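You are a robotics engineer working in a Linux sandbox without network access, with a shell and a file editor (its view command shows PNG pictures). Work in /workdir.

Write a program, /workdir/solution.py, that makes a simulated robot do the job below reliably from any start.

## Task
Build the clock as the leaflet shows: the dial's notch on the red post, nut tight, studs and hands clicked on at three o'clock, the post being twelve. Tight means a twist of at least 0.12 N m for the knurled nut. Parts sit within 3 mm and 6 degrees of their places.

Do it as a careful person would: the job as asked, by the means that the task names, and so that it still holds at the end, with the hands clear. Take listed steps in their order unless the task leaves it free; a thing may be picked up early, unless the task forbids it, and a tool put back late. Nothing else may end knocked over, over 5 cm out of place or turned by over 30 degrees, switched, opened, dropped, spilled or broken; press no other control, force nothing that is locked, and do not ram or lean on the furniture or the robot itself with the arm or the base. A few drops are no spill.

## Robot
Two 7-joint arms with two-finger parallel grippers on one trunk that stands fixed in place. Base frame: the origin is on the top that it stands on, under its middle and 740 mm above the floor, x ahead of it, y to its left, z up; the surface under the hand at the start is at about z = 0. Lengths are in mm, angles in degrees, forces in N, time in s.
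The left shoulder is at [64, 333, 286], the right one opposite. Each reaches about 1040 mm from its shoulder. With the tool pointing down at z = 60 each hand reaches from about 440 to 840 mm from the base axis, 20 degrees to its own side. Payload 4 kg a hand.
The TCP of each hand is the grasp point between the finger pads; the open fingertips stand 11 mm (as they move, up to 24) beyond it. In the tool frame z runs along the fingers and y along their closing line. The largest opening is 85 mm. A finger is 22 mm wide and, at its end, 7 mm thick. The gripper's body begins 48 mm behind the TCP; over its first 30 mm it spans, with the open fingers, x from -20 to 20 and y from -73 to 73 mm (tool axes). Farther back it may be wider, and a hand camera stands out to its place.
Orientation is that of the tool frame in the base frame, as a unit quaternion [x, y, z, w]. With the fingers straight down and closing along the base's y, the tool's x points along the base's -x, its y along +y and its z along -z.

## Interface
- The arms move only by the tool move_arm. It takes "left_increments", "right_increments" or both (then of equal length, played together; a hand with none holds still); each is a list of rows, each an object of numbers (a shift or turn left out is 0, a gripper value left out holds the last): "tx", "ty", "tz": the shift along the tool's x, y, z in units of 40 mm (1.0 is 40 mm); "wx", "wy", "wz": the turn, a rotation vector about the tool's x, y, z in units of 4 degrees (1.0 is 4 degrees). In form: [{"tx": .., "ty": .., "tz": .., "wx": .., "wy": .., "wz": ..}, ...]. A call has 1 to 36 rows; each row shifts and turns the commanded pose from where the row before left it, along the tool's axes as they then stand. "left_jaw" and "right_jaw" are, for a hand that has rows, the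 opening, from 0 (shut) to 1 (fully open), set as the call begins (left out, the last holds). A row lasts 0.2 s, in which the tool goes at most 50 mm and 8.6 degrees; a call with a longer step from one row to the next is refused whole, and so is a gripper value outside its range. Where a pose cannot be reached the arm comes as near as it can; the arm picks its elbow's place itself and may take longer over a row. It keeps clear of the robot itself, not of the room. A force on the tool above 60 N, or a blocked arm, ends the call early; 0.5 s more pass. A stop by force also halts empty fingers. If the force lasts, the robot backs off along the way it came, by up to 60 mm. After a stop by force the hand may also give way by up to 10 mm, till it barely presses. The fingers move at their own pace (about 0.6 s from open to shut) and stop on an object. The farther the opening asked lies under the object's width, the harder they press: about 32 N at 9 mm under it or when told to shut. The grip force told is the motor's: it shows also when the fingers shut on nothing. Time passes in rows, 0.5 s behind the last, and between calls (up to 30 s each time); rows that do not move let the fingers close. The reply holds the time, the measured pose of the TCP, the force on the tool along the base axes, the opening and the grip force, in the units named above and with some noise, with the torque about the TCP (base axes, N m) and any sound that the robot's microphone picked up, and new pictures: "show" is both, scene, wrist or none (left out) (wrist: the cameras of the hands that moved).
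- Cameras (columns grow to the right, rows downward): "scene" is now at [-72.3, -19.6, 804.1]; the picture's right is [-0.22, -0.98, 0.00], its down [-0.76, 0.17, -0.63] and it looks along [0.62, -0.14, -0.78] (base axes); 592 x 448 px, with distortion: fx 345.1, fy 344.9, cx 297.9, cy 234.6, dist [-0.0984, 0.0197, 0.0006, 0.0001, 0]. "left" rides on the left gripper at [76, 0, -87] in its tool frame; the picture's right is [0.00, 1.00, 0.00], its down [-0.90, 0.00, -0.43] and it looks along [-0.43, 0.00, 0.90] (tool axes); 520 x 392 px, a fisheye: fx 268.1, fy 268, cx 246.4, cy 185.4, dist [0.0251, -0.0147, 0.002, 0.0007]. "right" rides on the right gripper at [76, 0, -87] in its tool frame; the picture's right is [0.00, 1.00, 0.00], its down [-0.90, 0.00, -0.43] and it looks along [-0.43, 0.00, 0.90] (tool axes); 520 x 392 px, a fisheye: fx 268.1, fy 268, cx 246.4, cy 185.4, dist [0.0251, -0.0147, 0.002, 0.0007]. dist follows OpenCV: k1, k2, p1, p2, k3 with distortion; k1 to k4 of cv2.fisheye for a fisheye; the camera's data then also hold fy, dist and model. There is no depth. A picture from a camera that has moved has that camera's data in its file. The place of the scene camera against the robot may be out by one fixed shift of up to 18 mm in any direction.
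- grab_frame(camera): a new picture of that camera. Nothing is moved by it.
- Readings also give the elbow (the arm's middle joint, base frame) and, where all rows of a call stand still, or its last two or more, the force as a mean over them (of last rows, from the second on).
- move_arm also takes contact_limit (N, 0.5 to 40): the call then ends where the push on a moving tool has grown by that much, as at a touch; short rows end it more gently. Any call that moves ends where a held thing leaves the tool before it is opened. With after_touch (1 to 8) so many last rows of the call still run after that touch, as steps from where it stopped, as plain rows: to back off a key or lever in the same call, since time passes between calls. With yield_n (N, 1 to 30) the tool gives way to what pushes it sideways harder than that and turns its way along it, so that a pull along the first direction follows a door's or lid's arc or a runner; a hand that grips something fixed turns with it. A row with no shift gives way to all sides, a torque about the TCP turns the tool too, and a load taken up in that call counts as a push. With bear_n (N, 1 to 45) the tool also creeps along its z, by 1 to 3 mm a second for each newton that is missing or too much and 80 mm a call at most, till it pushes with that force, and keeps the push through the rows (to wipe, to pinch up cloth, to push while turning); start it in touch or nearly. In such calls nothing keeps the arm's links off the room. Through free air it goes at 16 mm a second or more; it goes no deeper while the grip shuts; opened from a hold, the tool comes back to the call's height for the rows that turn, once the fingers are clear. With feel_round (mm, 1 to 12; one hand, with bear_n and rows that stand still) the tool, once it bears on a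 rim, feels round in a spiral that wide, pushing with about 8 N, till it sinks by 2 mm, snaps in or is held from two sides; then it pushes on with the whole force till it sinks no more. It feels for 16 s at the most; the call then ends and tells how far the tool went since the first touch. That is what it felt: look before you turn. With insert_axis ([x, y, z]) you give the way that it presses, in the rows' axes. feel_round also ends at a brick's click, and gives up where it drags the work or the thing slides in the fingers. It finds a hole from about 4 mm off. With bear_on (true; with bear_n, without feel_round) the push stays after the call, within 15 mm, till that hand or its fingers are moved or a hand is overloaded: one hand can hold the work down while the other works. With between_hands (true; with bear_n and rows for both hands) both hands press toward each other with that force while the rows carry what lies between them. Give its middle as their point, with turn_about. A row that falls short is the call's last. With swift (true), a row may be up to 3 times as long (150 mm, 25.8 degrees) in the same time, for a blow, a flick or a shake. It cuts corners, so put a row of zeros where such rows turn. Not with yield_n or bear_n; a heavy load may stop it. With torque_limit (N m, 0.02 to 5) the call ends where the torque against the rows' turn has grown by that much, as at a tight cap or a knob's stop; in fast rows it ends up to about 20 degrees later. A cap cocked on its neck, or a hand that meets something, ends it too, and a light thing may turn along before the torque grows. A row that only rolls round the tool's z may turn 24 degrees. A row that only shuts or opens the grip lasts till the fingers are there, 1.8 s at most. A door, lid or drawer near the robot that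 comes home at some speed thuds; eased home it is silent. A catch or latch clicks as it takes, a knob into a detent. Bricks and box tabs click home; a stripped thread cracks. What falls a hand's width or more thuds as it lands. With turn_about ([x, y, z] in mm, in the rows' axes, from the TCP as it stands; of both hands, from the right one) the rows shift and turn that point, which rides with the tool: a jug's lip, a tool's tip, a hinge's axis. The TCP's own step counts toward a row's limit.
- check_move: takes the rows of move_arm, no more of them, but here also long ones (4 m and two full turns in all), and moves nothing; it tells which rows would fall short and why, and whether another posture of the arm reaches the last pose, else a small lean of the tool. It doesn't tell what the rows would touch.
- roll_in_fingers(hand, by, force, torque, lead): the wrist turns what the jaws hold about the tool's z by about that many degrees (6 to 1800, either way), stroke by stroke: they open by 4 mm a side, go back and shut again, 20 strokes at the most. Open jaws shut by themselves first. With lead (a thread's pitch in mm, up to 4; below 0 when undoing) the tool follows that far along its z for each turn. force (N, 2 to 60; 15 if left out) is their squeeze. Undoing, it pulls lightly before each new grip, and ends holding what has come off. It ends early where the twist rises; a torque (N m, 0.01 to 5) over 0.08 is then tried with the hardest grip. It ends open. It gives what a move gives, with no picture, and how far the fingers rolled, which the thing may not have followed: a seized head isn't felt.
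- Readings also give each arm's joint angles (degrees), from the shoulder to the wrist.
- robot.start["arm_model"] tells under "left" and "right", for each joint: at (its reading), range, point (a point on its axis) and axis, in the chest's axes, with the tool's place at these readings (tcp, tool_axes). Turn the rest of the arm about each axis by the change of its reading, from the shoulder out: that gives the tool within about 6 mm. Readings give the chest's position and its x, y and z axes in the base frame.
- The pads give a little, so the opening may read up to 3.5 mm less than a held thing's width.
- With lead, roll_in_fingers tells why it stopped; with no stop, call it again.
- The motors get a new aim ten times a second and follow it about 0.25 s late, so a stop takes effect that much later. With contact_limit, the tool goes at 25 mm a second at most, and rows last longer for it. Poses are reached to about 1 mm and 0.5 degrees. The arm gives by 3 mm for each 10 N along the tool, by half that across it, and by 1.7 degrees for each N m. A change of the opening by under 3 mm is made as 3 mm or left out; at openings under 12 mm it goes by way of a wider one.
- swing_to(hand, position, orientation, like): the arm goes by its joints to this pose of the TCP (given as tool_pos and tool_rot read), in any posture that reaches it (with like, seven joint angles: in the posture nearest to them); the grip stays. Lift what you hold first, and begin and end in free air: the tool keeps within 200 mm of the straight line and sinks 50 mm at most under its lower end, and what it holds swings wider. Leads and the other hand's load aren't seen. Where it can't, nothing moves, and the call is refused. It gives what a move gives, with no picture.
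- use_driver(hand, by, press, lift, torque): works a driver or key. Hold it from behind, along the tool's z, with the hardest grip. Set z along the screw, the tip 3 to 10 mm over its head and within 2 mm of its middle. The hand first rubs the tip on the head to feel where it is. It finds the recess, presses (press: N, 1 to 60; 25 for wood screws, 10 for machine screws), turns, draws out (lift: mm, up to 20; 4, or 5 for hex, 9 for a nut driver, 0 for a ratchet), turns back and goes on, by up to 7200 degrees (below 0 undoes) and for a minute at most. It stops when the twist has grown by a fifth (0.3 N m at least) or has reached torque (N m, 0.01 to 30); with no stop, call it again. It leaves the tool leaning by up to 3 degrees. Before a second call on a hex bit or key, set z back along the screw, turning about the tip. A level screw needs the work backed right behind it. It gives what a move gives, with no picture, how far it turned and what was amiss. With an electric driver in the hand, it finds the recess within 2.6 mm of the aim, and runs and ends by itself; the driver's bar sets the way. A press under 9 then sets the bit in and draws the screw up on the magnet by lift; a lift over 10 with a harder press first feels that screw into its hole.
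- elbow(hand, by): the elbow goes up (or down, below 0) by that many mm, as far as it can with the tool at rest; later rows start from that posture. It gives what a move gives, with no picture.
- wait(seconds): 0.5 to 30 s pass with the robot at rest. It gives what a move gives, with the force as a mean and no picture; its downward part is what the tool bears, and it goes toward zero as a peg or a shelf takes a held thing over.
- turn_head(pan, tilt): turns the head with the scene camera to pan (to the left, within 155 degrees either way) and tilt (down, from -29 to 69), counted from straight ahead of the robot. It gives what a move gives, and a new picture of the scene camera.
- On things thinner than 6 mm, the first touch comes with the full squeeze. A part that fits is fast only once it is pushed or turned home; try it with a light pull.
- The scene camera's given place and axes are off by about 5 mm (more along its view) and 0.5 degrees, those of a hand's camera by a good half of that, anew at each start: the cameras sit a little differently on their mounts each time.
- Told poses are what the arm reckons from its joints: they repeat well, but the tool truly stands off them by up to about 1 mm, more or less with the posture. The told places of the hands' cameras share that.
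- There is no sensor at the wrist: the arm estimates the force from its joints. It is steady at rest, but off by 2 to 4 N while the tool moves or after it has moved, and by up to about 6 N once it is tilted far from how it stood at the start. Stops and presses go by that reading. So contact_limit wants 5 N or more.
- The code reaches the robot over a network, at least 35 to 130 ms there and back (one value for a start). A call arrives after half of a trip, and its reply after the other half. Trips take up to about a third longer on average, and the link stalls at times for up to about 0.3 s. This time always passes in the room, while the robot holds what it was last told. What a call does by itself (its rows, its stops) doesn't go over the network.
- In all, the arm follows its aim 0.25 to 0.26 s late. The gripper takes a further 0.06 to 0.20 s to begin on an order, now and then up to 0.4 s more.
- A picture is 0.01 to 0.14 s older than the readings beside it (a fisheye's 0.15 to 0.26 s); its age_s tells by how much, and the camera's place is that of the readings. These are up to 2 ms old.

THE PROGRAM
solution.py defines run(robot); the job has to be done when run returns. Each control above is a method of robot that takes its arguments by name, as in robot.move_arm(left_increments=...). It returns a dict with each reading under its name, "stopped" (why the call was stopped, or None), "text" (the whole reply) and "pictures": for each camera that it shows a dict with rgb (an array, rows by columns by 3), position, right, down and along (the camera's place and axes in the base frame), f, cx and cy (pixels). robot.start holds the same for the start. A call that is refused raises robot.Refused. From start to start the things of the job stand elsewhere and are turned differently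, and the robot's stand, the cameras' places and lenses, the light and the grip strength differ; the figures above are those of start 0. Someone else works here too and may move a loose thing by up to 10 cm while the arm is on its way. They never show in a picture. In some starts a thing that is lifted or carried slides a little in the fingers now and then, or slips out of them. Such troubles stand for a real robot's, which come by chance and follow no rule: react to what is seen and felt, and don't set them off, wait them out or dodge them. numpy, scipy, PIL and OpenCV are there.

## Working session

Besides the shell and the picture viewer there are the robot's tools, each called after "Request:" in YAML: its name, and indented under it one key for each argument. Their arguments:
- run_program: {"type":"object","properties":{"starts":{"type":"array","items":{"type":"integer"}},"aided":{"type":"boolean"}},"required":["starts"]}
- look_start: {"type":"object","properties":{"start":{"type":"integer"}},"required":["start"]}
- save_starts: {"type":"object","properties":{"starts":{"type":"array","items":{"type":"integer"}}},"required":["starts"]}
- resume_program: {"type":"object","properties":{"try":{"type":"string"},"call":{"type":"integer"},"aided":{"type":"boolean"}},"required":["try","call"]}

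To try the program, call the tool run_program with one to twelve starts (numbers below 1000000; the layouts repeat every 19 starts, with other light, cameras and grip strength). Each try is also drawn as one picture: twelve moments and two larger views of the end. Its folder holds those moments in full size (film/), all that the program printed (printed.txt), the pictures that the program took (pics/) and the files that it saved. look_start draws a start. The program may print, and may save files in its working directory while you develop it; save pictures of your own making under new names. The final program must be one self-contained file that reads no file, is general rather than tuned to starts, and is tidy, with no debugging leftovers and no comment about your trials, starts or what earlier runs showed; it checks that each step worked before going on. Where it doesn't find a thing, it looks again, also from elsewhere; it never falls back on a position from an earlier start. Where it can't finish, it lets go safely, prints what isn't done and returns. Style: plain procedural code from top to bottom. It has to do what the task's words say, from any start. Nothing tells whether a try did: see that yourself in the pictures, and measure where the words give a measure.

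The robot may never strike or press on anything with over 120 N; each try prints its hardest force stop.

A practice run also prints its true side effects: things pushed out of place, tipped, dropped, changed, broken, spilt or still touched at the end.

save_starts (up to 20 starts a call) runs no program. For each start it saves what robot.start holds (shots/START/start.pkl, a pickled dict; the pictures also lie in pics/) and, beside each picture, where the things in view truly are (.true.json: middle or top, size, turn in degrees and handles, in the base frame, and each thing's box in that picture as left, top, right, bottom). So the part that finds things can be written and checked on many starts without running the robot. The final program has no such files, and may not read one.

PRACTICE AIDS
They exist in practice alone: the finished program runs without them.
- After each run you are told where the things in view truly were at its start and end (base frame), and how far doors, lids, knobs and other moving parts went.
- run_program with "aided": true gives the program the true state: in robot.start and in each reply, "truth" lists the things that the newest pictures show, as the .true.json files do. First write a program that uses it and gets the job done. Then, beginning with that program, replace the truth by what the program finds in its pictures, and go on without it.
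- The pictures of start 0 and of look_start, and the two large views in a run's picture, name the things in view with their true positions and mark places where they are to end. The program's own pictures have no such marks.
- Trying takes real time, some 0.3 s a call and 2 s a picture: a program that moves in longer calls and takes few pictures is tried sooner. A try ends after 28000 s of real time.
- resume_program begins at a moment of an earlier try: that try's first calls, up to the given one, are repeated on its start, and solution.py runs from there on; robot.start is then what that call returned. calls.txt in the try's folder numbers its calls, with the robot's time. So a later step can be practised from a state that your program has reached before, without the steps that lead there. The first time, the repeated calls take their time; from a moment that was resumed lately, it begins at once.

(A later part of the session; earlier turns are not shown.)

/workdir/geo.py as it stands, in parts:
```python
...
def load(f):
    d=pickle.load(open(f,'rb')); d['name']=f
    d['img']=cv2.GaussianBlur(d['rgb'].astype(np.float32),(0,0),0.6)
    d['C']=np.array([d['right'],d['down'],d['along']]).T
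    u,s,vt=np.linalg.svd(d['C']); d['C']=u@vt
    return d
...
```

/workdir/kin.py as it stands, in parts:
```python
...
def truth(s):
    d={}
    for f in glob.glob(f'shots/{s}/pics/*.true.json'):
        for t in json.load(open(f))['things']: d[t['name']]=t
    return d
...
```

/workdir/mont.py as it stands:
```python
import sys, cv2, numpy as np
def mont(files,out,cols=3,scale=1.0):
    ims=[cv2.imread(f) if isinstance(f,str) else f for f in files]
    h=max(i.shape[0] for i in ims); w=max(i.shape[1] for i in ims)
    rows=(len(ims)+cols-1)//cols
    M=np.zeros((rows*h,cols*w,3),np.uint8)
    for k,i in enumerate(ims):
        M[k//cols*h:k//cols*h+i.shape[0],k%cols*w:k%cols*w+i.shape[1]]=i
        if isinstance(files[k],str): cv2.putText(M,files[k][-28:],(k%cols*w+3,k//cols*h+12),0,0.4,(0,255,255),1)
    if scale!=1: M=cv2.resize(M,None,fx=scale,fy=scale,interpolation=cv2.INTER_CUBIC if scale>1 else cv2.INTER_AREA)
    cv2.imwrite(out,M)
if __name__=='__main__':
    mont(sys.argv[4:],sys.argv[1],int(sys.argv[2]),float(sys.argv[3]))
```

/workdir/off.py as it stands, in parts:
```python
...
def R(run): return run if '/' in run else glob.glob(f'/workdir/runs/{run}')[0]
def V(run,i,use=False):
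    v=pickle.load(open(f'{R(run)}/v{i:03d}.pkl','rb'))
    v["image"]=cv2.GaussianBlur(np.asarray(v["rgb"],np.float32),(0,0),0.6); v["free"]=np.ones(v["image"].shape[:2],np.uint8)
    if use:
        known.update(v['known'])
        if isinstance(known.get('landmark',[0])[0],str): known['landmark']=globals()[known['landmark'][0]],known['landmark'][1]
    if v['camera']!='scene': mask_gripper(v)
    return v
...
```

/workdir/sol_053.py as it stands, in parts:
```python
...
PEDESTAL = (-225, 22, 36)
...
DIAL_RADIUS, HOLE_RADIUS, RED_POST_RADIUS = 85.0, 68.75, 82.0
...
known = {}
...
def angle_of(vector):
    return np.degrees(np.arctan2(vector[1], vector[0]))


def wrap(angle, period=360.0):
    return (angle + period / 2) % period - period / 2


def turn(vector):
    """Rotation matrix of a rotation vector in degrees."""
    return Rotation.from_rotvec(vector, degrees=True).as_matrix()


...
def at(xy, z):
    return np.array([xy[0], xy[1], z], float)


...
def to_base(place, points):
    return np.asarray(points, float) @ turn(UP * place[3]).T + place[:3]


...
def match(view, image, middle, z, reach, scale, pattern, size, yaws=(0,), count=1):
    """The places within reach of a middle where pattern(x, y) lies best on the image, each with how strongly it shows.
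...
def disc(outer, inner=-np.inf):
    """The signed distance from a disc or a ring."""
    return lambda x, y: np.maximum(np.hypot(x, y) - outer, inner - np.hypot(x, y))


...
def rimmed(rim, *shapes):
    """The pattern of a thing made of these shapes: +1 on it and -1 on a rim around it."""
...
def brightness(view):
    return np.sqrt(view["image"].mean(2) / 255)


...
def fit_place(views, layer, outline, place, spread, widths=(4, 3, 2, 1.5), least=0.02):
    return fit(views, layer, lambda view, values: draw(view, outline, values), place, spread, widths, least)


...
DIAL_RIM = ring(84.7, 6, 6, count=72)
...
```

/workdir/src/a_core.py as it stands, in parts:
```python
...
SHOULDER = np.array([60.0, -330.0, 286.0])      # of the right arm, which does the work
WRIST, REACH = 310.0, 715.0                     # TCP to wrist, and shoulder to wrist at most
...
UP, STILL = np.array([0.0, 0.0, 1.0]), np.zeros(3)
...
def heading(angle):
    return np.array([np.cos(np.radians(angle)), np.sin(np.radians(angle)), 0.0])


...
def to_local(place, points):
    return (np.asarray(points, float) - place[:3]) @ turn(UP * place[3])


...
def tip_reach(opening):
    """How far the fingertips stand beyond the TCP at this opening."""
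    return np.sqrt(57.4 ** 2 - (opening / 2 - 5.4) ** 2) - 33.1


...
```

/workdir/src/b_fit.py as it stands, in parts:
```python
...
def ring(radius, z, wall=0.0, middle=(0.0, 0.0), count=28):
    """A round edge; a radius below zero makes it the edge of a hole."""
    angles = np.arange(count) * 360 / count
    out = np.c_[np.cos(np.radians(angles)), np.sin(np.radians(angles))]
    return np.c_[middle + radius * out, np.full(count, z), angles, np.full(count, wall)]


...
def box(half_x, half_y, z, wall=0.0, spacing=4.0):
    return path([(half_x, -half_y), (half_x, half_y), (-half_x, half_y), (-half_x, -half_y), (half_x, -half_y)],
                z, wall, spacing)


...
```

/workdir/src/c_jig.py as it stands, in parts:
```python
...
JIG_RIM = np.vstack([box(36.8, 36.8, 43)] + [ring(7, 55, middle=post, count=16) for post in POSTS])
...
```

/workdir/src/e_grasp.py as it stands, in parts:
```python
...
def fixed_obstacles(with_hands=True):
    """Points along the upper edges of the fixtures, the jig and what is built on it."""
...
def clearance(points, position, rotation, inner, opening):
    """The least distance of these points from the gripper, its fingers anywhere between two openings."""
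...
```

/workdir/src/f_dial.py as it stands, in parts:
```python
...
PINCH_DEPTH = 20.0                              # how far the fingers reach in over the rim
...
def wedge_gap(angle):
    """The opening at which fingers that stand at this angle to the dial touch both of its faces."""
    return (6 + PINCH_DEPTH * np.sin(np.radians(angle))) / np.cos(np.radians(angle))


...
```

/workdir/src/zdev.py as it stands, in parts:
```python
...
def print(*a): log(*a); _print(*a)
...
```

Request:
run_program:
  starts: [151,152,153,154,156,157,158,159,160,161,162,163]
  aided: true

```text
start 151: the program ran to its end; ended at 190 s after 123 calls; force stops 0; side effects: none; picture: runs/064_start151/film.png
truly, at the start (base frame, mm): clock jig middle [722.0, -324.0, 38.0], turned -51.0 degrees; clock movement middle [395.0, -190.0, 30.0], turned 134.0 degrees; rubber washer middle [557.0, -143.0, 17.0], turned 135.0 degrees; poured dial middle [808.0, -557.0, 39.0], turned 100.0 degrees; brass washer middle [521.0, -108.0, 17.0], turned 135.0 degrees; knurled nut middle [561.0, -230.0, 10.0], turned -77.0 degrees; hour stud middle [520.0, -165.0, 13.0], turned 175.0 degrees; hour stud middle [537.0, -107.0, 13.0], turned -51.0 degrees; hour stud middle [504.0, -142.0, 13.0], turned 63.0 degrees; hour stud middle [400.0, -92.0, 7.0], turned 133.0 degrees; hour hand middle [477.0, -280.0, 21.0], turned 135.0 degrees; minute hand middle [432.0, -312.0, 21.0], turned 45.0 degrees; leaflet middle [493.0, -642.0, 133.0], turned 127.0 degrees; clock work board middle [665.0, -382.0, 18.0], turned 135.0 degrees
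truly, at the end (base frame, mm): clock jig middle [722.0, -324.0, 38.0], turned -51.0 degrees; clock movement middle [717.0, -328.0, 60.0], turned 129.0 degrees; rubber washer middle [717.0, -327.0, 54.0], turned -11.0 degrees; poured dial middle [786.0, -503.0, 33.0], turned -30.0 degrees; brass washer middle [522.0, -108.0, 17.0], turned 135.0 degrees; knurled nut middle [561.0, -230.0, 10.0], turned -77.0 degrees; hour stud middle [520.0, -165.0, 13.0], turned 175.0 degrees; hour stud middle [537.0, -107.0, 13.0], turned -51.0 degrees; hour stud middle [504.0, -142.0, 13.0], turned 63.0 degrees; hour stud middle [400.0, -92.0, 7.0], turned 133.0 degrees; hour hand middle [477.0, -280.0, 21.0], turned 135.0 degrees; minute hand middle [432.0, -312.0, 21.0], turned 45.0 degrees; clock work board middle [665.0, -382.0, 18.0], turned 135.0 degrees; leaflet middle [493.0, -642.0, 133.0], turned 127.0 degrees
DROP f 0.30 board [-171.    3.   33.] from shaft 187 from ped 59 tilt 17

start 152: the program ran to its end; ended at 178 s after 115 calls; force stops 0; side effects: none; picture: runs/064_start152/film.png
truly, at the start (base frame, mm): clock jig middle [583.0, -329.0, 38.0], turned 134.0 degrees; clock movement middle [527.0, -118.0, 30.0], turned -41.0 degrees; rubber washer middle [498.0, -69.0, 17.0], turned 134.0 degrees; poured dial middle [744.0, -485.0, 39.0], turned 99.0 degrees; brass washer middle [464.0, -33.0, 17.0], turned 134.0 degrees; knurled nut middle [523.0, -193.0, 10.0], turned 104.0 degrees; hour stud middle [431.0, -137.0, 13.0], turned -152.0 degrees; hour stud middle [543.0, -53.0, 13.0], turned 35.0 degrees; hour stud middle [491.0, -30.0, 13.0], turned 170.0 degrees; hour stud middle [474.0, 3.0, 13.0], turned 62.0 degrees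; hour hand middle [417.0, -205.0, 21.0], turned 134.0 degrees; minute hand middle [371.0, -236.0, 21.0], turned 44.0 degrees; leaflet middle [471.0, -609.0, 133.0], turned 138.0 degrees; clock work board middle [603.0, -309.0, 18.0], turned 134.0 degrees
truly, at the end (base frame, mm): clock jig middle [583.0, -329.0, 38.0], turned 134.0 degrees; clock movement middle [587.0, -324.0, 60.0], turned 134.0 degrees; rubber washer middle [587.0, -323.0, 54.0], turned 3.0 degrees; poured dial middle [669.0, -407.0, 52.0], turned 137.0 degrees; brass washer middle [464.0, -33.0, 17.0], turned 134.0 degrees; knurled nut middle [523.0, -193.0, 10.0], turned 104.0 degrees; hour stud middle [431.0, -137.0, 13.0], turned -152.0 degrees; hour stud middle [543.0, -53.0, 13.0], turned 35.0 degrees; hour stud middle [491.0, -30.0, 13.0], turned 170.0 degrees; hour stud middle [474.0, 3.0, 13.0], turned 62.0 degrees; hour hand middle [417.0, -205.0, 21.0], turned 134.0 degrees; minute hand middle [371.0, -236.0, 21.0], turned 44.0 degrees; clock work board middle [603.0, -309.0, 18.0], turned 134.0 degrees; leaflet middle [471.0, -609.0, 133.0], turned 138.0 degrees
DROP f 0.55 board [-116.   23.   52.] from shaft 117 from ped 109 tilt 9

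start 153: the program ran to its end; ended at 180 s after 115 calls; force stops 0; side effects: none; picture: runs/064_start153/film.png
truly, at the start (base frame, mm): clock jig middle [618.0, -343.0, 38.0], turned 137.0 degrees; clock movement middle [368.0, -83.0, 30.0], turned -152.0 degrees; rubber washer middle [522.0, -108.0, 17.0], turned 135.0 degrees; poured dial middle [773.0, -521.0, 39.0], turned 100.0 degrees; brass washer middle [486.0, -72.0, 17.0], turned 135.0 degrees; knurled nut middle [551.0, -241.0, 10.0], turned -134.0 degrees; hour stud middle [552.0, -92.0, 13.0], turned -133.0 degrees; hour stud middle [498.0, -137.0, 13.0], turned -16.0 degrees; hour stud middle [404.0, -145.0, 13.0], turned 29.0 degrees; hour stud middle [392.0, -8.0, 7.0], turned -125.0 degrees; hour hand middle [442.0, -244.0, 21.0], turned 135.0 degrees; minute hand middle [396.0, -277.0, 21.0], turned 45.0 degrees; leaflet middle [446.0, -555.0, 133.0], turned 135.0 degrees; clock work board middle [629.0, -346.0, 18.0], turned 135.0 degrees
truly, at the end (base frame, mm): clock jig middle [618.0, -343.0, 38.0], turned 137.0 degrees; clock movement middle [621.0, -338.0, 60.0], turned 47.0 degrees; rubber washer middle [622.0, -339.0, 54.0], turned 7.0 degrees; poured dial middle [768.0, -509.0, 39.0], turned 137.0 degrees; brass washer middle [486.0, -72.0, 17.0], turned 135.0 degrees; knurled nut middle [551.0, -241.0, 10.0], turned -134.0 degrees; hour stud middle [552.0, -92.0, 13.0], turned -133.0 degrees; hour stud middle [498.0, -137.0, 13.0], turned -16.0 degrees; hour stud middle [404.0, -145.0, 13.0], turned 29.0 degrees; hour stud middle [392.0, -8.0, 7.0], turned -125.0 degrees; hour hand middle [442.0, -244.0, 21.0], turned 135.0 degrees; minute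 hand middle [396.0, -277.0, 21.0], turned 45.0 degrees; clock work board middle [629.0, -346.0, 18.0], turned 135.0 degrees; leaflet middle [446.0, -555.0, 133.0], turned 135.0 degrees
DROP f 0.21 board [-212.   17.   39.] from shaft 223 from ped 14 tilt 0

start 154: the program ran to its end; ended at 175 s after 113 calls; force stops 0; side effects: none; picture: runs/064_start154/film.png
truly, at the start (base frame, mm): clock jig middle [591.0, -340.0, 38.0], turned 134.0 degrees; clock movement middle [660.0, -219.0, 30.0], turned 134.0 degrees; rubber washer middle [506.0, -80.0, 17.0], turned 134.0 degrees; poured dial middle [752.0, -496.0, 39.0], turned 99.0 degrees; brass washer middle [471.0, -44.0, 17.0], turned 134.0 degrees; knurled nut middle [501.0, -218.0, 10.0], turned -46.0 degrees; hour stud middle [540.0, -121.0, 13.0], turned 57.0 degrees; hour stud middle [446.0, -63.0, 13.0], turned -2.0 degrees; hour stud middle [476.0, -16.0, 13.0], turned 156.0 degrees; hour stud middle [364.0, -87.0, 13.0], turned -26.0 degrees; hour hand middle [425.0, -216.0, 21.0], turned 134.0 degrees; minute hand middle [379.0, -247.0, 21.0], turned 44.0 degrees; leaflet middle [472.0, -616.0, 133.0], turned 141.0 degrees; clock work board middle [611.0, -320.0, 18.0], turned 134.0 degrees
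truly, at the end (base frame, mm): clock jig middle [591.0, -340.0, 38.0], turned 134.0 degrees; clock movement middle [595.0, -336.0, 60.0], turned -46.0 degrees; rubber washer middle [595.0, -336.0, 54.0], turned 19.0 degrees; poured dial middle [628.0, -436.0, 40.0], turned 121.0 degrees; brass washer middle [471.0, -44.0, 17.0], turned 134.0 degrees; knurled nut middle [501.0, -218.0, 10.0], turned -46.0 degrees; hour stud middle [540.0, -121.0, 13.0], turned 57.0 degrees; hour stud middle [446.0, -63.0, 13.0], turned -2.0 degrees; hour stud middle [476.0, -16.0, 13.0], turned 156.0 degrees; hour stud middle [364.0, -87.0, 13.0], turned -26.0 degrees; hour hand middle [425.0, -216.0, 21.0], turned 134.0 degrees; minute hand middle [379.0, -247.0, 21.0], turned 44.0 degrees; clock work board middle [611.0, -320.0, 18.0], turned 134.0 degrees; leaflet middle [472.0, -616.0, 133.0], turned 141.0 degrees
DROP f 0.96 board [-95.  68.  40.] from shaft 104 from ped 140 tilt 21

start 156: the program ran to its end; ended at 186 s after 121 calls; force stops 0; side effects: none; picture: runs/064_start156/film.png
truly, at the start (base frame, mm): clock jig middle [645.0, -473.0, 38.0], turned 135.0 degrees; clock movement middle [680.0, -310.0, 30.0], turned 43.0 degrees; rubber washer middle [557.0, -214.0, 17.0], turned 135.0 degrees; poured dial middle [808.0, -627.0, 39.0], turned 100.0 degrees; brass washer middle [521.0, -179.0, 17.0], turned 135.0 degrees; knurled nut middle [602.0, -361.0, 10.0], turned -148.0 degrees; hour stud middle [578.0, -267.0, 13.0], turned 80.0 degrees; hour stud middle [539.0, -174.0, 13.0], turned 161.0 degrees; hour stud middle [509.0, -224.0, 13.0], turned -88.0 degrees; hour stud middle [474.0, -177.0, 13.0], turned -171.0 degrees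; hour hand middle [477.0, -351.0, 21.0], turned 135.0 degrees; minute hand middle [432.0, -383.0, 21.0], turned 45.0 degrees; leaflet middle [424.0, -640.0, 133.0], turned 140.0 degrees; clock work board middle [665.0, -453.0, 18.0], turned 135.0 degrees
truly, at the end (base frame, mm): clock jig middle [645.0, -473.0, 38.0], turned 135.0 degrees; clock movement middle [649.0, -468.0, 60.0], turned -135.0 degrees; rubber washer middle [648.0, -469.0, 54.0], turned 14.0 degrees; poured dial middle [743.0, -525.0, 42.0], turned 139.0 degrees; brass washer middle [522.0, -179.0, 17.0], turned 135.0 degrees; knurled nut middle [602.0, -361.0, 10.0], turned -148.0 degrees; hour stud middle [578.0, -267.0, 13.0], turned 80.0 degrees; hour stud middle [539.0, -174.0, 13.0], turned 161.0 degrees; hour stud middle [509.0, -224.0, 13.0], turned -88.0 degrees; hour stud middle [474.0, -177.0, 13.0], turned -171.0 degrees; hour hand middle [477.0, -351.0, 21.0], turned 135.0 degrees; minute hand middle [432.0, -383.0, 21.0], turned 45.0 degrees; clock work board middle [665.0, -453.0, 18.0], turned 135.0 degrees; leaflet middle [424.0, -640.0, 133.0], turned 140.0 degrees
DROP f 0.78 board [-108.   -3.   42.] from shaft 111 from ped 119 tilt 23

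start 157: the program ran to its end; ended at 190 s after 123 calls; force stops 0; side effects: none; picture: runs/064_start157/film.png
truly, at the start (base frame, mm): clock jig middle [653.0, -436.0, 38.0], turned -129.0 degrees; clock movement middle [718.0, -252.0, 30.0], turned 122.0 degrees; rubber washer middle [592.0, -179.0, 17.0], turned 135.0 degrees; poured dial middle [843.0, -592.0, 39.0], turned 100.0 degrees; brass washer middle [557.0, -143.0, 17.0], turned 135.0 degrees; knurled nut middle [614.0, -288.0, 10.0], turned -87.0 degrees; hour stud middle [511.0, -260.0, 13.0], turned 140.0 degrees; hour stud middle [622.0, -151.0, 13.0], turned 108.0 degrees; hour stud middle [486.0, -226.0, 13.0], turned -39.0 degrees; hour stud middle [527.0, -118.0, 13.0], turned 17.0 degrees; hour hand middle [513.0, -315.0, 21.0], turned 135.0 degrees; minute hand middle [467.0, -348.0, 21.0], turned 45.0 degrees; leaflet middle [514.0, -680.0, 133.0], turned 138.0 degrees; clock work board middle [700.0, -417.0, 18.0], turned 135.0 degrees
truly, at the end (base frame, mm): clock jig middle [653.0, -436.0, 38.0], turned -129.0 degrees; clock movement middle [648.0, -432.0, 60.0], turned 51.0 degrees; rubber washer middle [648.0, -431.0, 54.0], turned 25.0 degrees; poured dial middle [791.0, -539.0, 30.0], turned -113.0 degrees; brass washer middle [557.0, -143.0, 17.0], turned 135.0 degrees; knurled nut middle [614.0, -288.0, 10.0], turned -87.0 degrees; hour stud middle [511.0, -260.0, 13.0], turned 140.0 degrees; hour stud middle [622.0, -151.0, 13.0], turned 108.0 degrees; hour stud middle [486.0, -226.0, 13.0], turned -39.0 degrees; hour stud middle [527.0, -118.0, 13.0], turned 17.0 degrees; hour hand middle [513.0, -315.0, 21.0], turned 135.0 degrees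; minute hand middle [467.0, -348.0, 21.0], turned 45.0 degrees; clock work board middle [700.0, -417.0, 18.0], turned 135.0 degrees; leaflet middle [514.0, -680.0, 133.0], turned 138.0 degrees
DROP f 0.42 board [-151.   24.   30.] from shaft 179 from ped 80 tilt 14

start 158: the program ran to its end; ended at 204 s after 126 calls; force stops 0; side effects: none; picture: runs/064_start158/film.png
truly, at the start (base frame, mm): clock jig middle [639.0, -385.0, 38.0], turned 135.0 degrees; clock movement middle [621.0, -163.0, 30.0], turned -171.0 degrees; rubber washer middle [549.0, -127.0, 17.0], turned 135.0 degrees; poured dial middle [803.0, -538.0, 39.0], turned 100.0 degrees; brass washer middle [513.0, -92.0, 17.0], turned 135.0 degrees; knurled nut middle [523.0, -245.0, 10.0], turned -86.0 degrees; hour stud middle [535.0, -187.0, 13.0], turned 91.0 degrees; hour stud middle [424.0, -190.0, 13.0], turned -129.0 degrees; hour stud middle [520.0, -153.0, 13.0], turned 124.0 degrees; hour stud middle [398.0, -114.0, 13.0], turned -101.0 degrees; hour hand middle [470.0, -264.0, 21.0], turned 135.0 degrees; minute hand middle [425.0, -297.0, 21.0], turned 45.0 degrees; leaflet middle [400.0, -553.0, 133.0], turned 135.0 degrees; clock work board middle [659.0, -364.0, 18.0], turned 135.0 degrees
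truly, at the end (base frame, mm): clock jig middle [639.0, -385.0, 38.0], turned 135.0 degrees; clock movement middle [643.0, -380.0, 60.0], turned 46.0 degrees; rubber washer middle [643.0, -381.0, 54.0], turned 7.0 degrees; poured dial middle [735.0, -439.0, 42.0], turned 143.0 degrees; brass washer middle [513.0, -92.0, 17.0], turned 135.0 degrees; knurled nut middle [523.0, -245.0, 10.0], turned -86.0 degrees; hour stud middle [535.0, -187.0, 13.0], turned 91.0 degrees; hour stud middle [424.0, -190.0, 13.0], turned -129.0 degrees; hour stud middle [520.0, -153.0, 13.0], turned 124.0 degrees; hour stud middle [398.0, -114.0, 13.0], turned -101.0 degrees; hour hand middle [470.0, -264.0, 21.0], turned 135.0 degrees; minute hand middle [425.0, -297.0, 21.0], turned 45.0 degrees; clock work board middle [659.0, -364.0, 18.0], turned 135.0 degrees; leaflet middle [400.0, -553.0, 133.0], turned 135.0 degrees
DROP f 0.84 board [-107.    2.   42.] from shaft 110 from ped 119 tilt 23

start 159: the program ran to its end; ended at 180 s after 115 calls; force stops 0; side effects: none; picture: runs/064_start159/film.png
truly, at the start (base frame, mm): clock jig middle [707.0, -456.0, 38.0], turned 134.0 degrees; clock movement middle [423.0, -214.0, 30.0], turned 50.0 degrees; rubber washer middle [623.0, -195.0, 17.0], turned 134.0 degrees; poured dial middle [868.0, -613.0, 39.0], turned 99.0 degrees; brass washer middle [589.0, -160.0, 17.0], turned 134.0 degrees; hour stud middle [593.0, -272.0, 19.0], turned -46.0 degrees; hour stud middle [614.0, -151.0, 13.0], turned 163.0 degrees; hour stud middle [535.0, -247.0, 13.0], turned -64.0 degrees; hour stud middle [539.0, -105.0, 13.0], turned -38.0 degrees; hour hand middle [542.0, -331.0, 21.0], turned 134.0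 degrees; minute hand middle [496.0, -363.0, 21.0], turned 44.0 degrees; leaflet middle [483.0, -652.0, 133.0], turned 140.0 degrees
truly, at the end (base frame, mm): clock jig middle [707.0, -456.0, 38.0], turned 134.0 degrees; clock movement middle [711.0, -452.0, 60.0], turned -136.0 degrees; rubber washer middle [711.0, -451.0, 54.0], turned 153.0 degrees; poured dial middle [776.0, -536.0, 44.0], turned 138.0 degrees; brass washer middle [589.0, -160.0, 17.0], turned 134.0 degrees; knurled nut middle [713.0, -301.0, 10.0], turned -158.0 degrees; hour stud middle [614.0, -151.0, 13.0], turned 163.0 degrees; hour stud middle [535.0, -247.0, 13.0], turned -64.0 degrees; hour stud middle [539.0, -105.0, 13.0], turned -38.0 degrees; hour hand middle [542.0, -331.0, 21.0], turned 134.0 degrees; minute hand middle [496.0, -363.0, 21.0], turned 44.0 degrees; clock work board middle [728.0, -436.0, 18.0], turned 134.0 degrees; leaflet middle [483.0, -652.0, 133.0], turned 140.0 degrees
DROP f 0.75 board [-106.   35.   44.] from shaft 107 from ped 120 tilt 24

start 160: the program ran to its end; ended at 185 s after 115 calls; force stops 0; side effects: none; picture: runs/064_start160/film.png
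truly, at the start (base frame, mm): clock jig middle [680.0, -437.0, 38.0], turned 135.0 degrees; clock movement middle [393.0, -257.0, 30.0], turned 7.0 degrees; rubber washer middle [592.0, -178.0, 17.0], turned 135.0 degrees; poured dial middle [843.0, -592.0, 39.0], turned 100.0 degrees; brass washer middle [557.0, -143.0, 17.0], turned 135.0 degrees; knurled nut middle [614.0, -317.0, 10.0], turned -79.0 degrees; hour stud middle [652.0, -203.0, 13.0], turned -4.0 degrees; hour stud middle [530.0, -164.0, 13.0], turned 90.0 degrees; hour stud middle [549.0, -208.0, 13.0], turned 85.0 degrees; hour stud middle [494.0, -115.0, 13.0], turned 152.0 degrees; hour hand middle [513.0, -315.0, 21.0], turned 135.0 degrees; minute hand middle [467.0, -347.0, 21.0], turned 45.0 degrees; leaflet middle [509.0, -630.0, 133.0], turned 136.0 degrees; clock work board middle [700.0, -417.0, 18.0], turned 135.0 degrees
truly, at the end (base frame, mm): clock jig middle [680.0, -437.0, 38.0], turned 135.0 degrees; clock movement middle [684.0, -433.0, 60.0], turned -135.0 degrees; rubber washer middle [684.0, -432.0, 54.0], turned 16.0 degrees; poured dial middle [791.0, -537.0, 49.0], turned 141.0 degrees; brass washer middle [557.0, -143.0, 17.0], turned 135.0 degrees; knurled nut middle [614.0, -317.0, 10.0], turned -79.0 degrees; hour stud middle [652.0, -203.0, 13.0], turned -4.0 degrees; hour stud middle [530.0, -164.0, 13.0], turned 90.0 degrees; hour stud middle [549.0, -208.0, 13.0], turned 85.0 degrees; hour stud middle [494.0, -115.0, 13.0], turned 152.0 degrees; hour hand middle [513.0, -315.0, 21.0], turned 135.0 degrees; minute hand middle [467.0, -347.0, 21.0], turned 45.0 degrees; clock work board middle [700.0, -417.0, 18.0], turned 135.0 degrees; leaflet middle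 [509.0, -630.0, 133.0], turned 136.0 degrees
DROP f 0.43 board [-150.   21.   49.] from shaft 149 from ped 76 tilt 7

start 161: the program ran to its end; ended at 202 s after 129 calls; force stops 0; side effects: none; picture: runs/064_start161/film.png
truly, at the start (base frame, mm): clock jig middle [680.0, -437.0, 38.0], turned 135.0 degrees; clock movement middle [705.0, -234.0, 30.0], turned -15.0 degrees; rubber washer middle [592.0, -178.0, 17.0], turned 135.0 degrees; poured dial middle [843.0, -592.0, 39.0], turned 100.0 degrees; brass washer middle [557.0, -143.0, 17.0], turned 135.0 degrees; knurled nut middle [622.0, -337.0, 10.0], turned -9.0 degrees; hour stud middle [557.0, -280.0, 13.0], turned -157.0 degrees; hour stud middle [518.0, -266.0, 13.0], turned -77.0 degrees; hour stud middle [535.0, -186.0, 13.0], turned 73.0 degrees; hour stud middle [467.0, -95.0, 7.0], turned 85.0 degrees; hour hand middle [513.0, -315.0, 21.0], turned 135.0 degrees; minute hand middle [467.0, -347.0, 21.0], turned 45.0 degrees; leaflet middle [496.0, -629.0, 133.0], turned 133.0 degrees; clock work board middle [700.0, -417.0, 18.0], turned 135.0 degrees
truly, at the end (base frame, mm): clock jig middle [680.0, -437.0, 38.0], turned 135.0 degrees; clock movement middle [684.0, -432.0, 60.0], turned 45.0 degrees; rubber washer middle [684.0, -432.0, 54.0], turned 15.0 degrees; poured dial middle [777.0, -491.0, 42.0], turned 147.0 degrees; brass washer middle [557.0, -143.0, 17.0], turned 135.0 degrees; knurled nut middle [622.0, -337.0, 10.0], turned -9.0 degrees; hour stud middle [557.0, -280.0, 13.0], turned -157.0 degrees; hour stud middle [518.0, -266.0, 13.0], turned -77.0 degrees; hour stud middle [535.0, -186.0, 13.0], turned 73.0 degrees; hour stud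 middle [467.0, -95.0, 7.0], turned 85.0 degrees; hour hand middle [513.0, -315.0, 21.0], turned 135.0 degrees; minute hand middle [467.0, -347.0, 21.0], turned 45.0 degrees; clock work board middle [700.0, -417.0, 18.0], turned 135.0 degrees; leaflet middle [496.0, -629.0, 133.0], turned 133.0 degrees
DROP f 0.65 board [-107.    0.   42.] from shaft 109 from ped 120 tilt 23

start 162: the program ran to its end; ended at 173 s after 115 calls; force stops 0; side effects: none; picture: runs/064_start162/film.png
truly, at the start (base frame, mm): clock jig middle [604.0, -354.0, 38.0], turned 135.0 degrees; clock movement middle [336.0, -86.0, 30.0], turned 33.0 degrees; rubber washer middle [515.0, -96.0, 17.0], turned 135.0 degrees; poured dial middle [768.0, -508.0, 39.0], turned 100.0 degrees; brass washer middle [480.0, -61.0, 17.0], turned 135.0 degrees; knurled nut middle [520.0, -280.0, 10.0], turned 27.0 degrees; hour stud middle [505.0, -135.0, 13.0], turned -108.0 degrees; hour stud middle [421.0, -164.0, 13.0], turned -153.0 degrees; hour stud middle [497.0, -60.0, 13.0], turned -43.0 degrees; hour stud middle [453.0, -75.0, 13.0], turned 38.0 degrees; hour hand middle [437.0, -233.0, 21.0], turned 135.0 degrees; minute hand middle [391.0, -265.0, 21.0], turned 45.0 degrees; leaflet middle [375.0, -531.0, 133.0], turned 131.0 degrees; clock work board middle [624.0, -334.0, 18.0], turned 135.0 degrees
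truly, at the end (base frame, mm): clock jig middle [604.0, -354.0, 38.0], turned 135.0 degrees; clock movement middle [609.0, -350.0, 60.0], turned -135.0 degrees; rubber washer middle [609.0, -350.0, 54.0], turned 3.0 degrees; poured dial middle [731.0, -405.0, 39.0], turned 132.0 degrees; brass washer middle [480.0, -61.0, 17.0], turned 135.0 degrees; knurled nut middle [520.0, -280.0, 10.0], turned 27.0 degrees; hour stud middle [505.0, -135.0, 13.0], turned -108.0 degrees; hour stud middle [421.0, -164.0, 13.0], turned -153.0 degrees; hour stud middle [497.0, -60.0, 13.0], turned -43.0 degrees; hour stud middle [453.0, -75.0, 13.0], turned 38.0 degrees; hour hand middle [437.0, -233.0, 21.0], turned 135.0 degrees; minute hand middle [391.0, -265.0, 21.0], turned 45.0 degrees; clock work board middle [624.0, -334.0, 18.0], turned 135.0 degrees; leaflet middle [375.0, -531.0, 133.0], turned 131.0 degrees
DROP f 0.45 board [-126.  -24.   39.] from shaft 135 from ped 109 tilt 21

start 163: the program ran to its end; ended at 176 s after 114 calls; force stops 0; side effects: none; picture: runs/064_start163/film.png
truly, at the start (base frame, mm): clock jig middle [666.0, -415.0, 38.0], turned 135.0 degrees; clock movement middle [790.0, -312.0, 30.0], turned 176.0 degrees; rubber washer middle [581.0, -155.0, 17.0], turned 135.0 degrees; poured dial middle [828.0, -571.0, 39.0], turned 100.0 degrees; brass washer middle [546.0, -119.0, 17.0], turned 135.0 degrees; knurled nut middle [562.0, -263.0, 10.0], turned -60.0 degrees; hour stud middle [533.0, -269.0, 13.0], turned -50.0 degrees; hour stud middle [503.0, -237.0, 13.0], turned -11.0 degrees; hour stud middle [520.0, -125.0, 13.0], turned 20.0 degrees; hour stud middle [456.0, -209.0, 13.0], turned -128.0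 degrees; hour hand middle [500.0, -291.0, 21.0], turned 135.0 degrees; minute hand middle [454.0, -323.0, 21.0], turned 44.0 degrees; leaflet middle [502.0, -637.0, 133.0], turned 130.0 degrees; clock work board middle [686.0, -395.0, 18.0], turned 135.0 degrees
truly, at the end (base frame, mm): clock jig middle [666.0, -415.0, 38.0], turned 135.0 degrees; clock movement middle [670.0, -410.0, 60.0], turned -46.0 degrees; rubber washer middle [670.0, -410.0, 54.0], turned 23.0 degrees; poured dial middle [764.0, -466.0, 42.0], turned 143.0 degrees; brass washer middle [546.0, -119.0, 17.0], turned 135.0 degrees; knurled nut middle [562.0, -263.0, 10.0], turned -60.0 degrees; hour stud middle [533.0, -269.0, 13.0], turned -50.0 degrees; hour stud middle [503.0, -237.0, 13.0], turned -11.0 degrees; hour stud middle [520.0, -125.0, 13.0], turned 20.0 degrees; hour stud middle [456.0, -209.0, 13.0], turned -128.0 degrees; hour hand middle [500.0, -291.0, 21.0], turned 135.0 degrees; minute hand middle [454.0, -323.0, 21.0], turned 44.0 degrees; clock work board middle [686.0, -395.0, 18.0], turned 135.0 degrees; leaflet middle [502.0, -637.0, 133.0], turned 130.0 degrees
DROP f 0.64 board [-106.   -4.   42.] from shaft 110 from ped 122 tilt 23
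```

```bash
cd /workdir && cat > d2.py <<'E'
from off import *
ims=[]
for s in (151,152,154,156,157,158,159,160,161,162,163,153):
    r=f'064_start{s}'; n=len(glob.glob(R(r)+'/v*.pkl'))
    v=V(r,n-1)
    ims.append(cv2.resize(v['rgb'][20:340,60:440,::-1],(380,320)))
cv2.imwrite('v/d2.png',np.vstack([np.hstack(ims[i:i+4]) for i in (0,4,8)]))
E
python d2.py
```

```text
(no output)
```

View /workdir/v/d2.png

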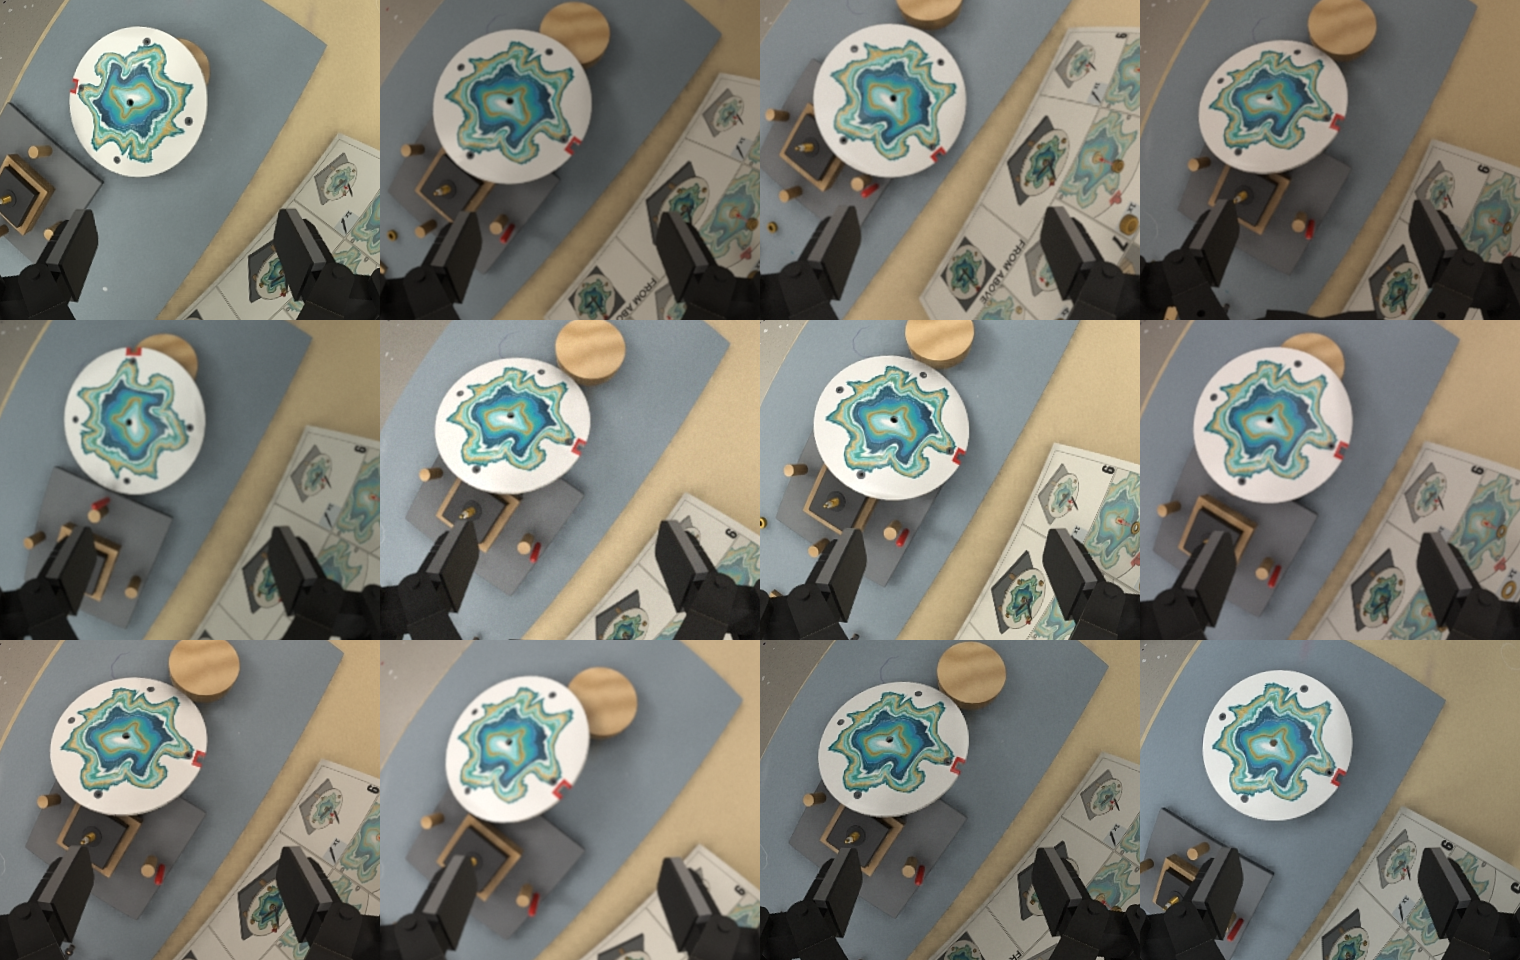

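```bash
cd /workdir && sed -n 706,712p sol_053.py && cat > d3.py <<'E'
from off import *
import re
def fitdial(v0,views,middle):
    place,sc = match(v0, brightness(v0), middle, 45, 180, 3, rimmed(9, disc(DIAL_RADIUS, 70)), 95)[0]
    res=[fit_place(views, brightness, DIAL_RIM, np.r_[at(place, z), 0, 0, 0], [20, 20, 20, 0, 15, 15], (20, 14, 8, 4, 3, 2)) for z in (40,70)]
    return place,sc,res
out={}
for s in (151,152,153,154,156,157,158,159,160,161,162,163):
    r=f'064_start{s}'; n=len(glob.glob(R(r)+'/v*.pkl'))
    v0=V(r,n-2,True); views=[V(r,n-1),V(r,n)]
    middle=(known['jig'][:3]+to_base(known['board'],PEDESTAL))/2
    t=time.time(); place,sc,res=fitdial(v0,views,middle)
    T=re.findall(r'poured dial \[(.*?)\] y\S+ t(\d+)',open(R(r)+'/truth.txt').read())[-1]
    c=np.array(eval(T[0]))
    print(s,'coarse',place[:2]-c[:2],round(sc,2),'t%.1f'%(time.time()-t))
    for p,sh in res:
        nrm=turn([*p[4:6],0])[:,2]
        print('    ',p[:3]+3*nrm-c,'tilt %.1f (%s) downhill(board) %.0f'%(np.hypot(*p[4:]),T[1],wrap(angle_of(nrm)-known['board'][3])),round(sh,2))
    out[s]=res[0][0],{k:known[k] for k in ('board','jig','fitted','studded')}
pickle.dump(out,open('fallen.pkl','wb'))
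E
python d3.py
```

```text
def best_of(results):
    """Of these results, the first one whose last entry is highest."""
    return results[int(np.argmax([result[-1] for result in results]))]


151 coarse [ 0.81 -3.3 ] 0.13 t0.1
     [0.14 0.36 0.44] tilt 17.2 (17) downhill(board) -29 0.97
     [0.14 0.36 0.44] tilt 17.2 (17) downhill(board) -29 0.97
152 coarse [-1.73  0.98] 0.14 t0.1
     [-0.59 -0.33  0.18] tilt 8.5 (9) downhill(board) -178 0.97
     [-0.59 -0.33  0.18] tilt 8.5 (9) downhill(board) -178 0.97
153 coarse [ 0.32 -1.26] 0.13 t0.1
     [-0.37 -0.68 -0.2 ] tilt 0.4 (0) downhill(board) -74 0.97
     [-0.37 -0.68 -0.19] tilt 0.4 (0) downhill(board) -75 0.97
154 coarse [-1.45 -1.03] 0.09 t0.1
     [-0.11 -0.7   0.31] tilt 21.4 (21) downhill(board) 120 0.92
     [-0.11 -0.7   0.32] tilt 21.4 (21) downhill(board) 120 0.92
156 coarse [-1.64  3.29] 0.09 t0.1
     [-1.17  1.23 -0.  ] tilt 23.2 (23) downhill(board) -146 0.97
     [-1.17  1.23  0.  ] tilt 23.2 (23) downhill(board) -146 0.97
157 coarse [ 1.81 -0.73] 0.11 t0.1
     [0.51 0.87 0.74] tilt 13.7 (14) downhill(board) -2 0.97
     [0.51 0.87 0.75] tilt 13.7 (14) downhill(board) -2 0.97
158 coarse [-1.29  3.29] 0.08 t0.1
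     [-0.21  1.33  0.33] tilt 23.1 (23) downhill(board) -159 0.94
     [-0.21  1.33  0.33] tilt 23.1 (23) downhill(board) -159 0.94
159 coarse [-3.23  2.03] 0.09 t0.1
     [-0.73 -0.62 -0.66] tilt 24.0 (24) downhill(board) 162 0.96
     [-0.72 -0.62 -0.65] tilt 24.0 (24) downhill(board) 162 0.96
160 coarse [-2.1   2.09] 0.14 t0.1
     [-1.12  0.06 -0.19] tilt 5.6 (7) downhill(board) -178 0.92
     [-1.12  0.06 -0.19] tilt 5.6 (7) downhill(board) -178 0.92
161 coarse [1.08 2.55] 0.09 t0.1
     [0.86 1.52 0.38] tilt 23.4 (23) downhill(board) -157 0.95
     [0.86 1.52 0.39] tilt 23.4 (23) downhill(board) -157 0.95
162 coarse [3.09 1.44] 0.08 t0.1
     [-0.58  0.81  1.2 ] tilt 21.5 (21) downhill(board) -97 0.95
     [-0.58  0.81  1.21] tilt 21.5 (21) downhill(board) -97 0.95
163 coarse [-1.17  2.07] 0.09 t0.1
     [ 0.01  1.16 -0.41] tilt 22.9 (23) downhill(board) -140 0.93
     [ 0.01  1.15 -0.4 ] tilt 22.9 (23) downhill(board) -140 0.93
```

```bash
cd /workdir && cat > d4.py <<'E'
from off import *
def rim_pose2(dial, way, wedge, lifted):
    normal = turn(UP * dial[3]) @ turn([*dial[4:], 0])[:, 2]
    along = np.cross(heading(way + 90), normal); along/=np.linalg.norm(along)
    flat = np.c_[np.cross(normal, along), normal, along]
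    rotation, opening = flat @ turn([wedge - lifted, 0, 0]), wedge_gap(wedge - 2 * lifted)
    corner = dial[:3] + 35 * along - 120 * flat @ turn([lifted, 0, 0])[:, 2]
    return corner + rotation @ [0, opening / 2, PINCH_DEPTH - tip_reach(opening)], rotation
F=pickle.load(open('fallen.pkl','rb'))
for s,(dial,k) in F.items():
    known.update(k)
    g=np.mgrid[-200:200:5,-200:200:5].reshape(2,-1).T
    ground=np.c_[g+dial[:2],np.full(len(g),6)]
    ground[np.abs(to_local(known['jig'],ground)[:,:2]).max(1)<86,2]=14
    jigp=np.vstack([JIG_RIM[:,:3]-d*UP for d in (0,10,20,30)]+[box(28,28,52)[:,:3]])
    obs=np.vstack([fixed_obstacles(),ground,to_base(known['jig'],jigp),to_base(known['board'],ring(35,36,middle=PEDESTAL[:2])[:,:3])])
    print(s,np.round(to_local(known['board'],dial[:3])),'tilt %.0f'%np.hypot(*dial[4:]))
    for wedge in (0,10,20,30,40):
        row=[]
        for a in range(-80,41,10):
            way=known['board'][3]+180+a
            p,Rm=rim_pose2(dial,way,wedge,0)
            room=min(clearance(obs,p-b*Rm[:,2],Rm,0,wedge_gap(wedge)+8) for b in (0,15,30))
            wrist=p-WRIST*Rm[:,2]
            fl='R' if np.linalg.norm(wrist-SHOULDER)>REACH else 'L' if wrist[2]<120 else 'F' if to_local(known['board'],wrist)[1]>130 else ' '
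            row.append('%3.0f%s'%(room,fl))
        print('   w%2d'%wedge,' '.join(row))
E
python d4.py
```

```text
151 [-172.    3.   31.] tilt 17
   w 0 -44R -41R -37R -33R -33R -32R -32L -33L -35L -40L -44L -47L -48L
   w10 -42R -47R -48R -42R -41R -40R -41L -41L -42L -48L -48L -40L -35L
   w20 -33R -36R -43R -45R -46R -46L -47L -46L -47L -37L -34L -32L -26L
   w30 -23R -27R -33R -35R -46R -45L -48L -47L -48L -29L -25L -20F -13F
   w40 -13R -19R -26R -38R -41R -47  -45  -40  -43  -28  -14  -10F  -4F
152 [-116.   24.   49.] tilt 8
   w 0 -16R -13R  -9R  -6R  -9L -20L -17L -24L -34L -23L -17L -20L -11L
   w10  -4R   0R   4R   8R  -8  -20  -12  -20  -24  -19  -12F -20F -11F
   w20  11R  14R  18R  14R  -7  -19   -7  -12  -18  -12   -6F -18F -11F
   w30  14R  15R  14R  14   -6   -9   -5   -8  -20   -8   -5F -11F -11F
   w40  13R  13R  13R  14   -1   -0   -4   -8  -20   -8   -4F -10F -11F
153 [-212.   18.   36.] tilt 0
   w 0 -32R -32R -32R -32R -32R -36L -47L -45L -45L -44L -35L -31L -31L
   w10 -20R -19R -20R -19R -22R -26L -39L -42L -43L -41L -36L -18L -18L
   w20  -5R  -5R  -5R  -5R -10R -13  -25  -33  -32  -26  -27F  -8F  -3F
   w30   7R   7R   7R   7R   4    3   -9  -30  -16  -12    0F   3F   7F
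   w40   5R   5R   6R   5R   6    6    4  -23   -9    3    6    6F   6F
154 [-95.  68.  38.] tilt 21
   w 0   7R   5R  -3R -19  -12  -19  -26  -33  -18L -18L -25L -29L -36L
   w10   7R   5R  -3   -6   -5  -13  -17  -22  -15  -11F -13L -18L -26L
   w20   7R   5R   4    1   -1  -17  -15  -12   -5  -11F -11F  -5F -14L
   w30   5R   4    3    1   -2  -14  -14  -11   -6  -13F  -9F   1F  -2F
   w40   3R   2    1    2   -3  -17  -12  -10   -6F -13F  -9F   0F   0F
156 [-105.   -2.   39.] tilt 23
   w 0 -48R -39R -32R -22R -13L -17L -16  -11  -16  -16  -15   -5F -14F
   w10 -36R -30R -20R -10R  -0  -14  -18   -4   -5  -19  -14    3F  -7F
   w20 -27R -18R  -8R   2R   9R -13  -13    0   -1  -14  -11    5F  -0F
   w30 -15R  -5R   3R   5R   8R  -7   -5   -2   -4  -14  -10    4    6F
   w40  -4R   3R   3R   4R   7R  -1   -1   -3   -5  -13   -9    1    6F
157 [-151.   23.   28.] tilt 14
   w 0 -40R -45R -48R -45R -43R -41R -39L -35L -35L -36L -37L -38L -44L
   w10 -32R -35R -38R -40R -44R -47L -47L -44L -45L -44L -46L -48L -42L
   w20 -20R -25R -30R -32R -33R -36L -41L -43L -47L -48L -47L -47L -38L
   w30  -7R -12R -18R -22R -26  -28L -38L -42L -48L -47L -45L -47L -29F
   w40  -3R  -5R  -8R -12R -15  -20  -34  -37  -42  -47  -42  -36F -26F
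158 [-105.    1.   40.] tilt 23
   w 0 -37R -29R -18R -10R  -1  -19  -15  -10  -11  -19  -13   -5F -16F
   w10 -26R -17R  -7R   3R   2R -15  -12    1   -5  -17  -11    2F  -8F
   w20 -15R  -5R   5R  11R   6R  -6   -4    1   -3  -18   -7    5F  -4F
   w30  -3R   6R   6R   9R   8R   3    3   -1   -1  -18   -7    4F   6F
   w40   3R   7R   7R   8R   9R   6    2   -2   -3  -12   -5    2    5F
159 [-104.   36.   41.] tilt 24
   w 0   0R  10R  12R  -6R -11   -6   -3  -19  -16   -8   -4F -20F -11F
   w10  14R  21R  15R   2R   2    3    1  -13  -13    4   -3F -14F -10F
   w20  18R  18R  18R  11R   8R   7    2  -15   -9    2    0F -13F -10F
   w30  17R  16R  16R   9R   7R   4    2  -14   -7   -0    0F -13F -10F
   w40  15R  15R  16R   7R   6R   2    0   -9   -6   -2   -0F  -8F  -8F
160 [-149.   22.   46.] tilt 6
   w 0 -20R -18R -16R -14R -13R -29L -31L -41L -40L -41L -30L -41L -14L
   w10  -7R  -4R  -2R  -0R  -2R -27  -29  -32  -28  -32  -28F -41F -12F
   w20   7R  10R  13R  16R  12R -22  -24  -23  -24  -23  -23F -34F -10F
   w30  14R  15R  15R  13R  13R -12  -14  -14  -23  -14  -12F -22F  -6F
   w40  13R  14R  13R  11R  12R   0   -3   -6  -23   -6   -5   -7F   2F
161 [-106.   -1.   40.] tilt 23
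   w 0 -39R -31R -21R -12R  -2R -18  -15   -9  -11  -19  -14   -4F -14F
   w10 -29R -19R -10R   1R   3R -16  -12    2   -3  -17  -12    2F  -7F
   w20 -17R  -7R   3R  10R   7R  -6   -5    1   -2  -17   -8    6F  -3F
   w30  -5R   5R   6R   9R   9R   3    2   -1   -1  -16   -8    4F   6F
   w40   2R   6R   7R   8R  10R   5R   2   -1   -3  -11   -6    2    5F
162 [-125.  -23.   37.] tilt 22
   w 0 -34R -36R -39R -41R -46R -46L -48L -36L -29L -40L -34L -27F -32F
   w10 -43R -44R -48R -46R -40R -35L -29L -27L -21L -32  -31  -19F -21F
   w20 -44R -43R -40R -36R -32R -26L -17L -19  -15  -19  -19  -12  -10F
   w30 -36R -33R -32R -27R -21R -13   -6  -20  -12  -19  -20   -7  -10F
   w40 -26R -24R -20R -16R  -9R  -6   -4  -20  -10  -15  -19   -7  -10 
163 [-104.   -4.   39.] tilt 23
   w 0 -48R -46R -36R -29R -19R -15L -17  -16  -20  -20  -14   -7F -15F
   w10 -40R -34R -26R -17R  -6R -14  -19   -7  -10  -19  -15    2F  -7F
   w20 -32R -23R -15R  -5R   6R -11  -18   -1   -4  -16  -13    4F  -0F
   w30 -20R -11R  -2R   2R   6R  -9  -12   -3   -6  -13  -12    3    5F
   w40  -8R  -1R   1R   1R   5R  -6R  -5   -3   -7  -13  -11    1    5F
```

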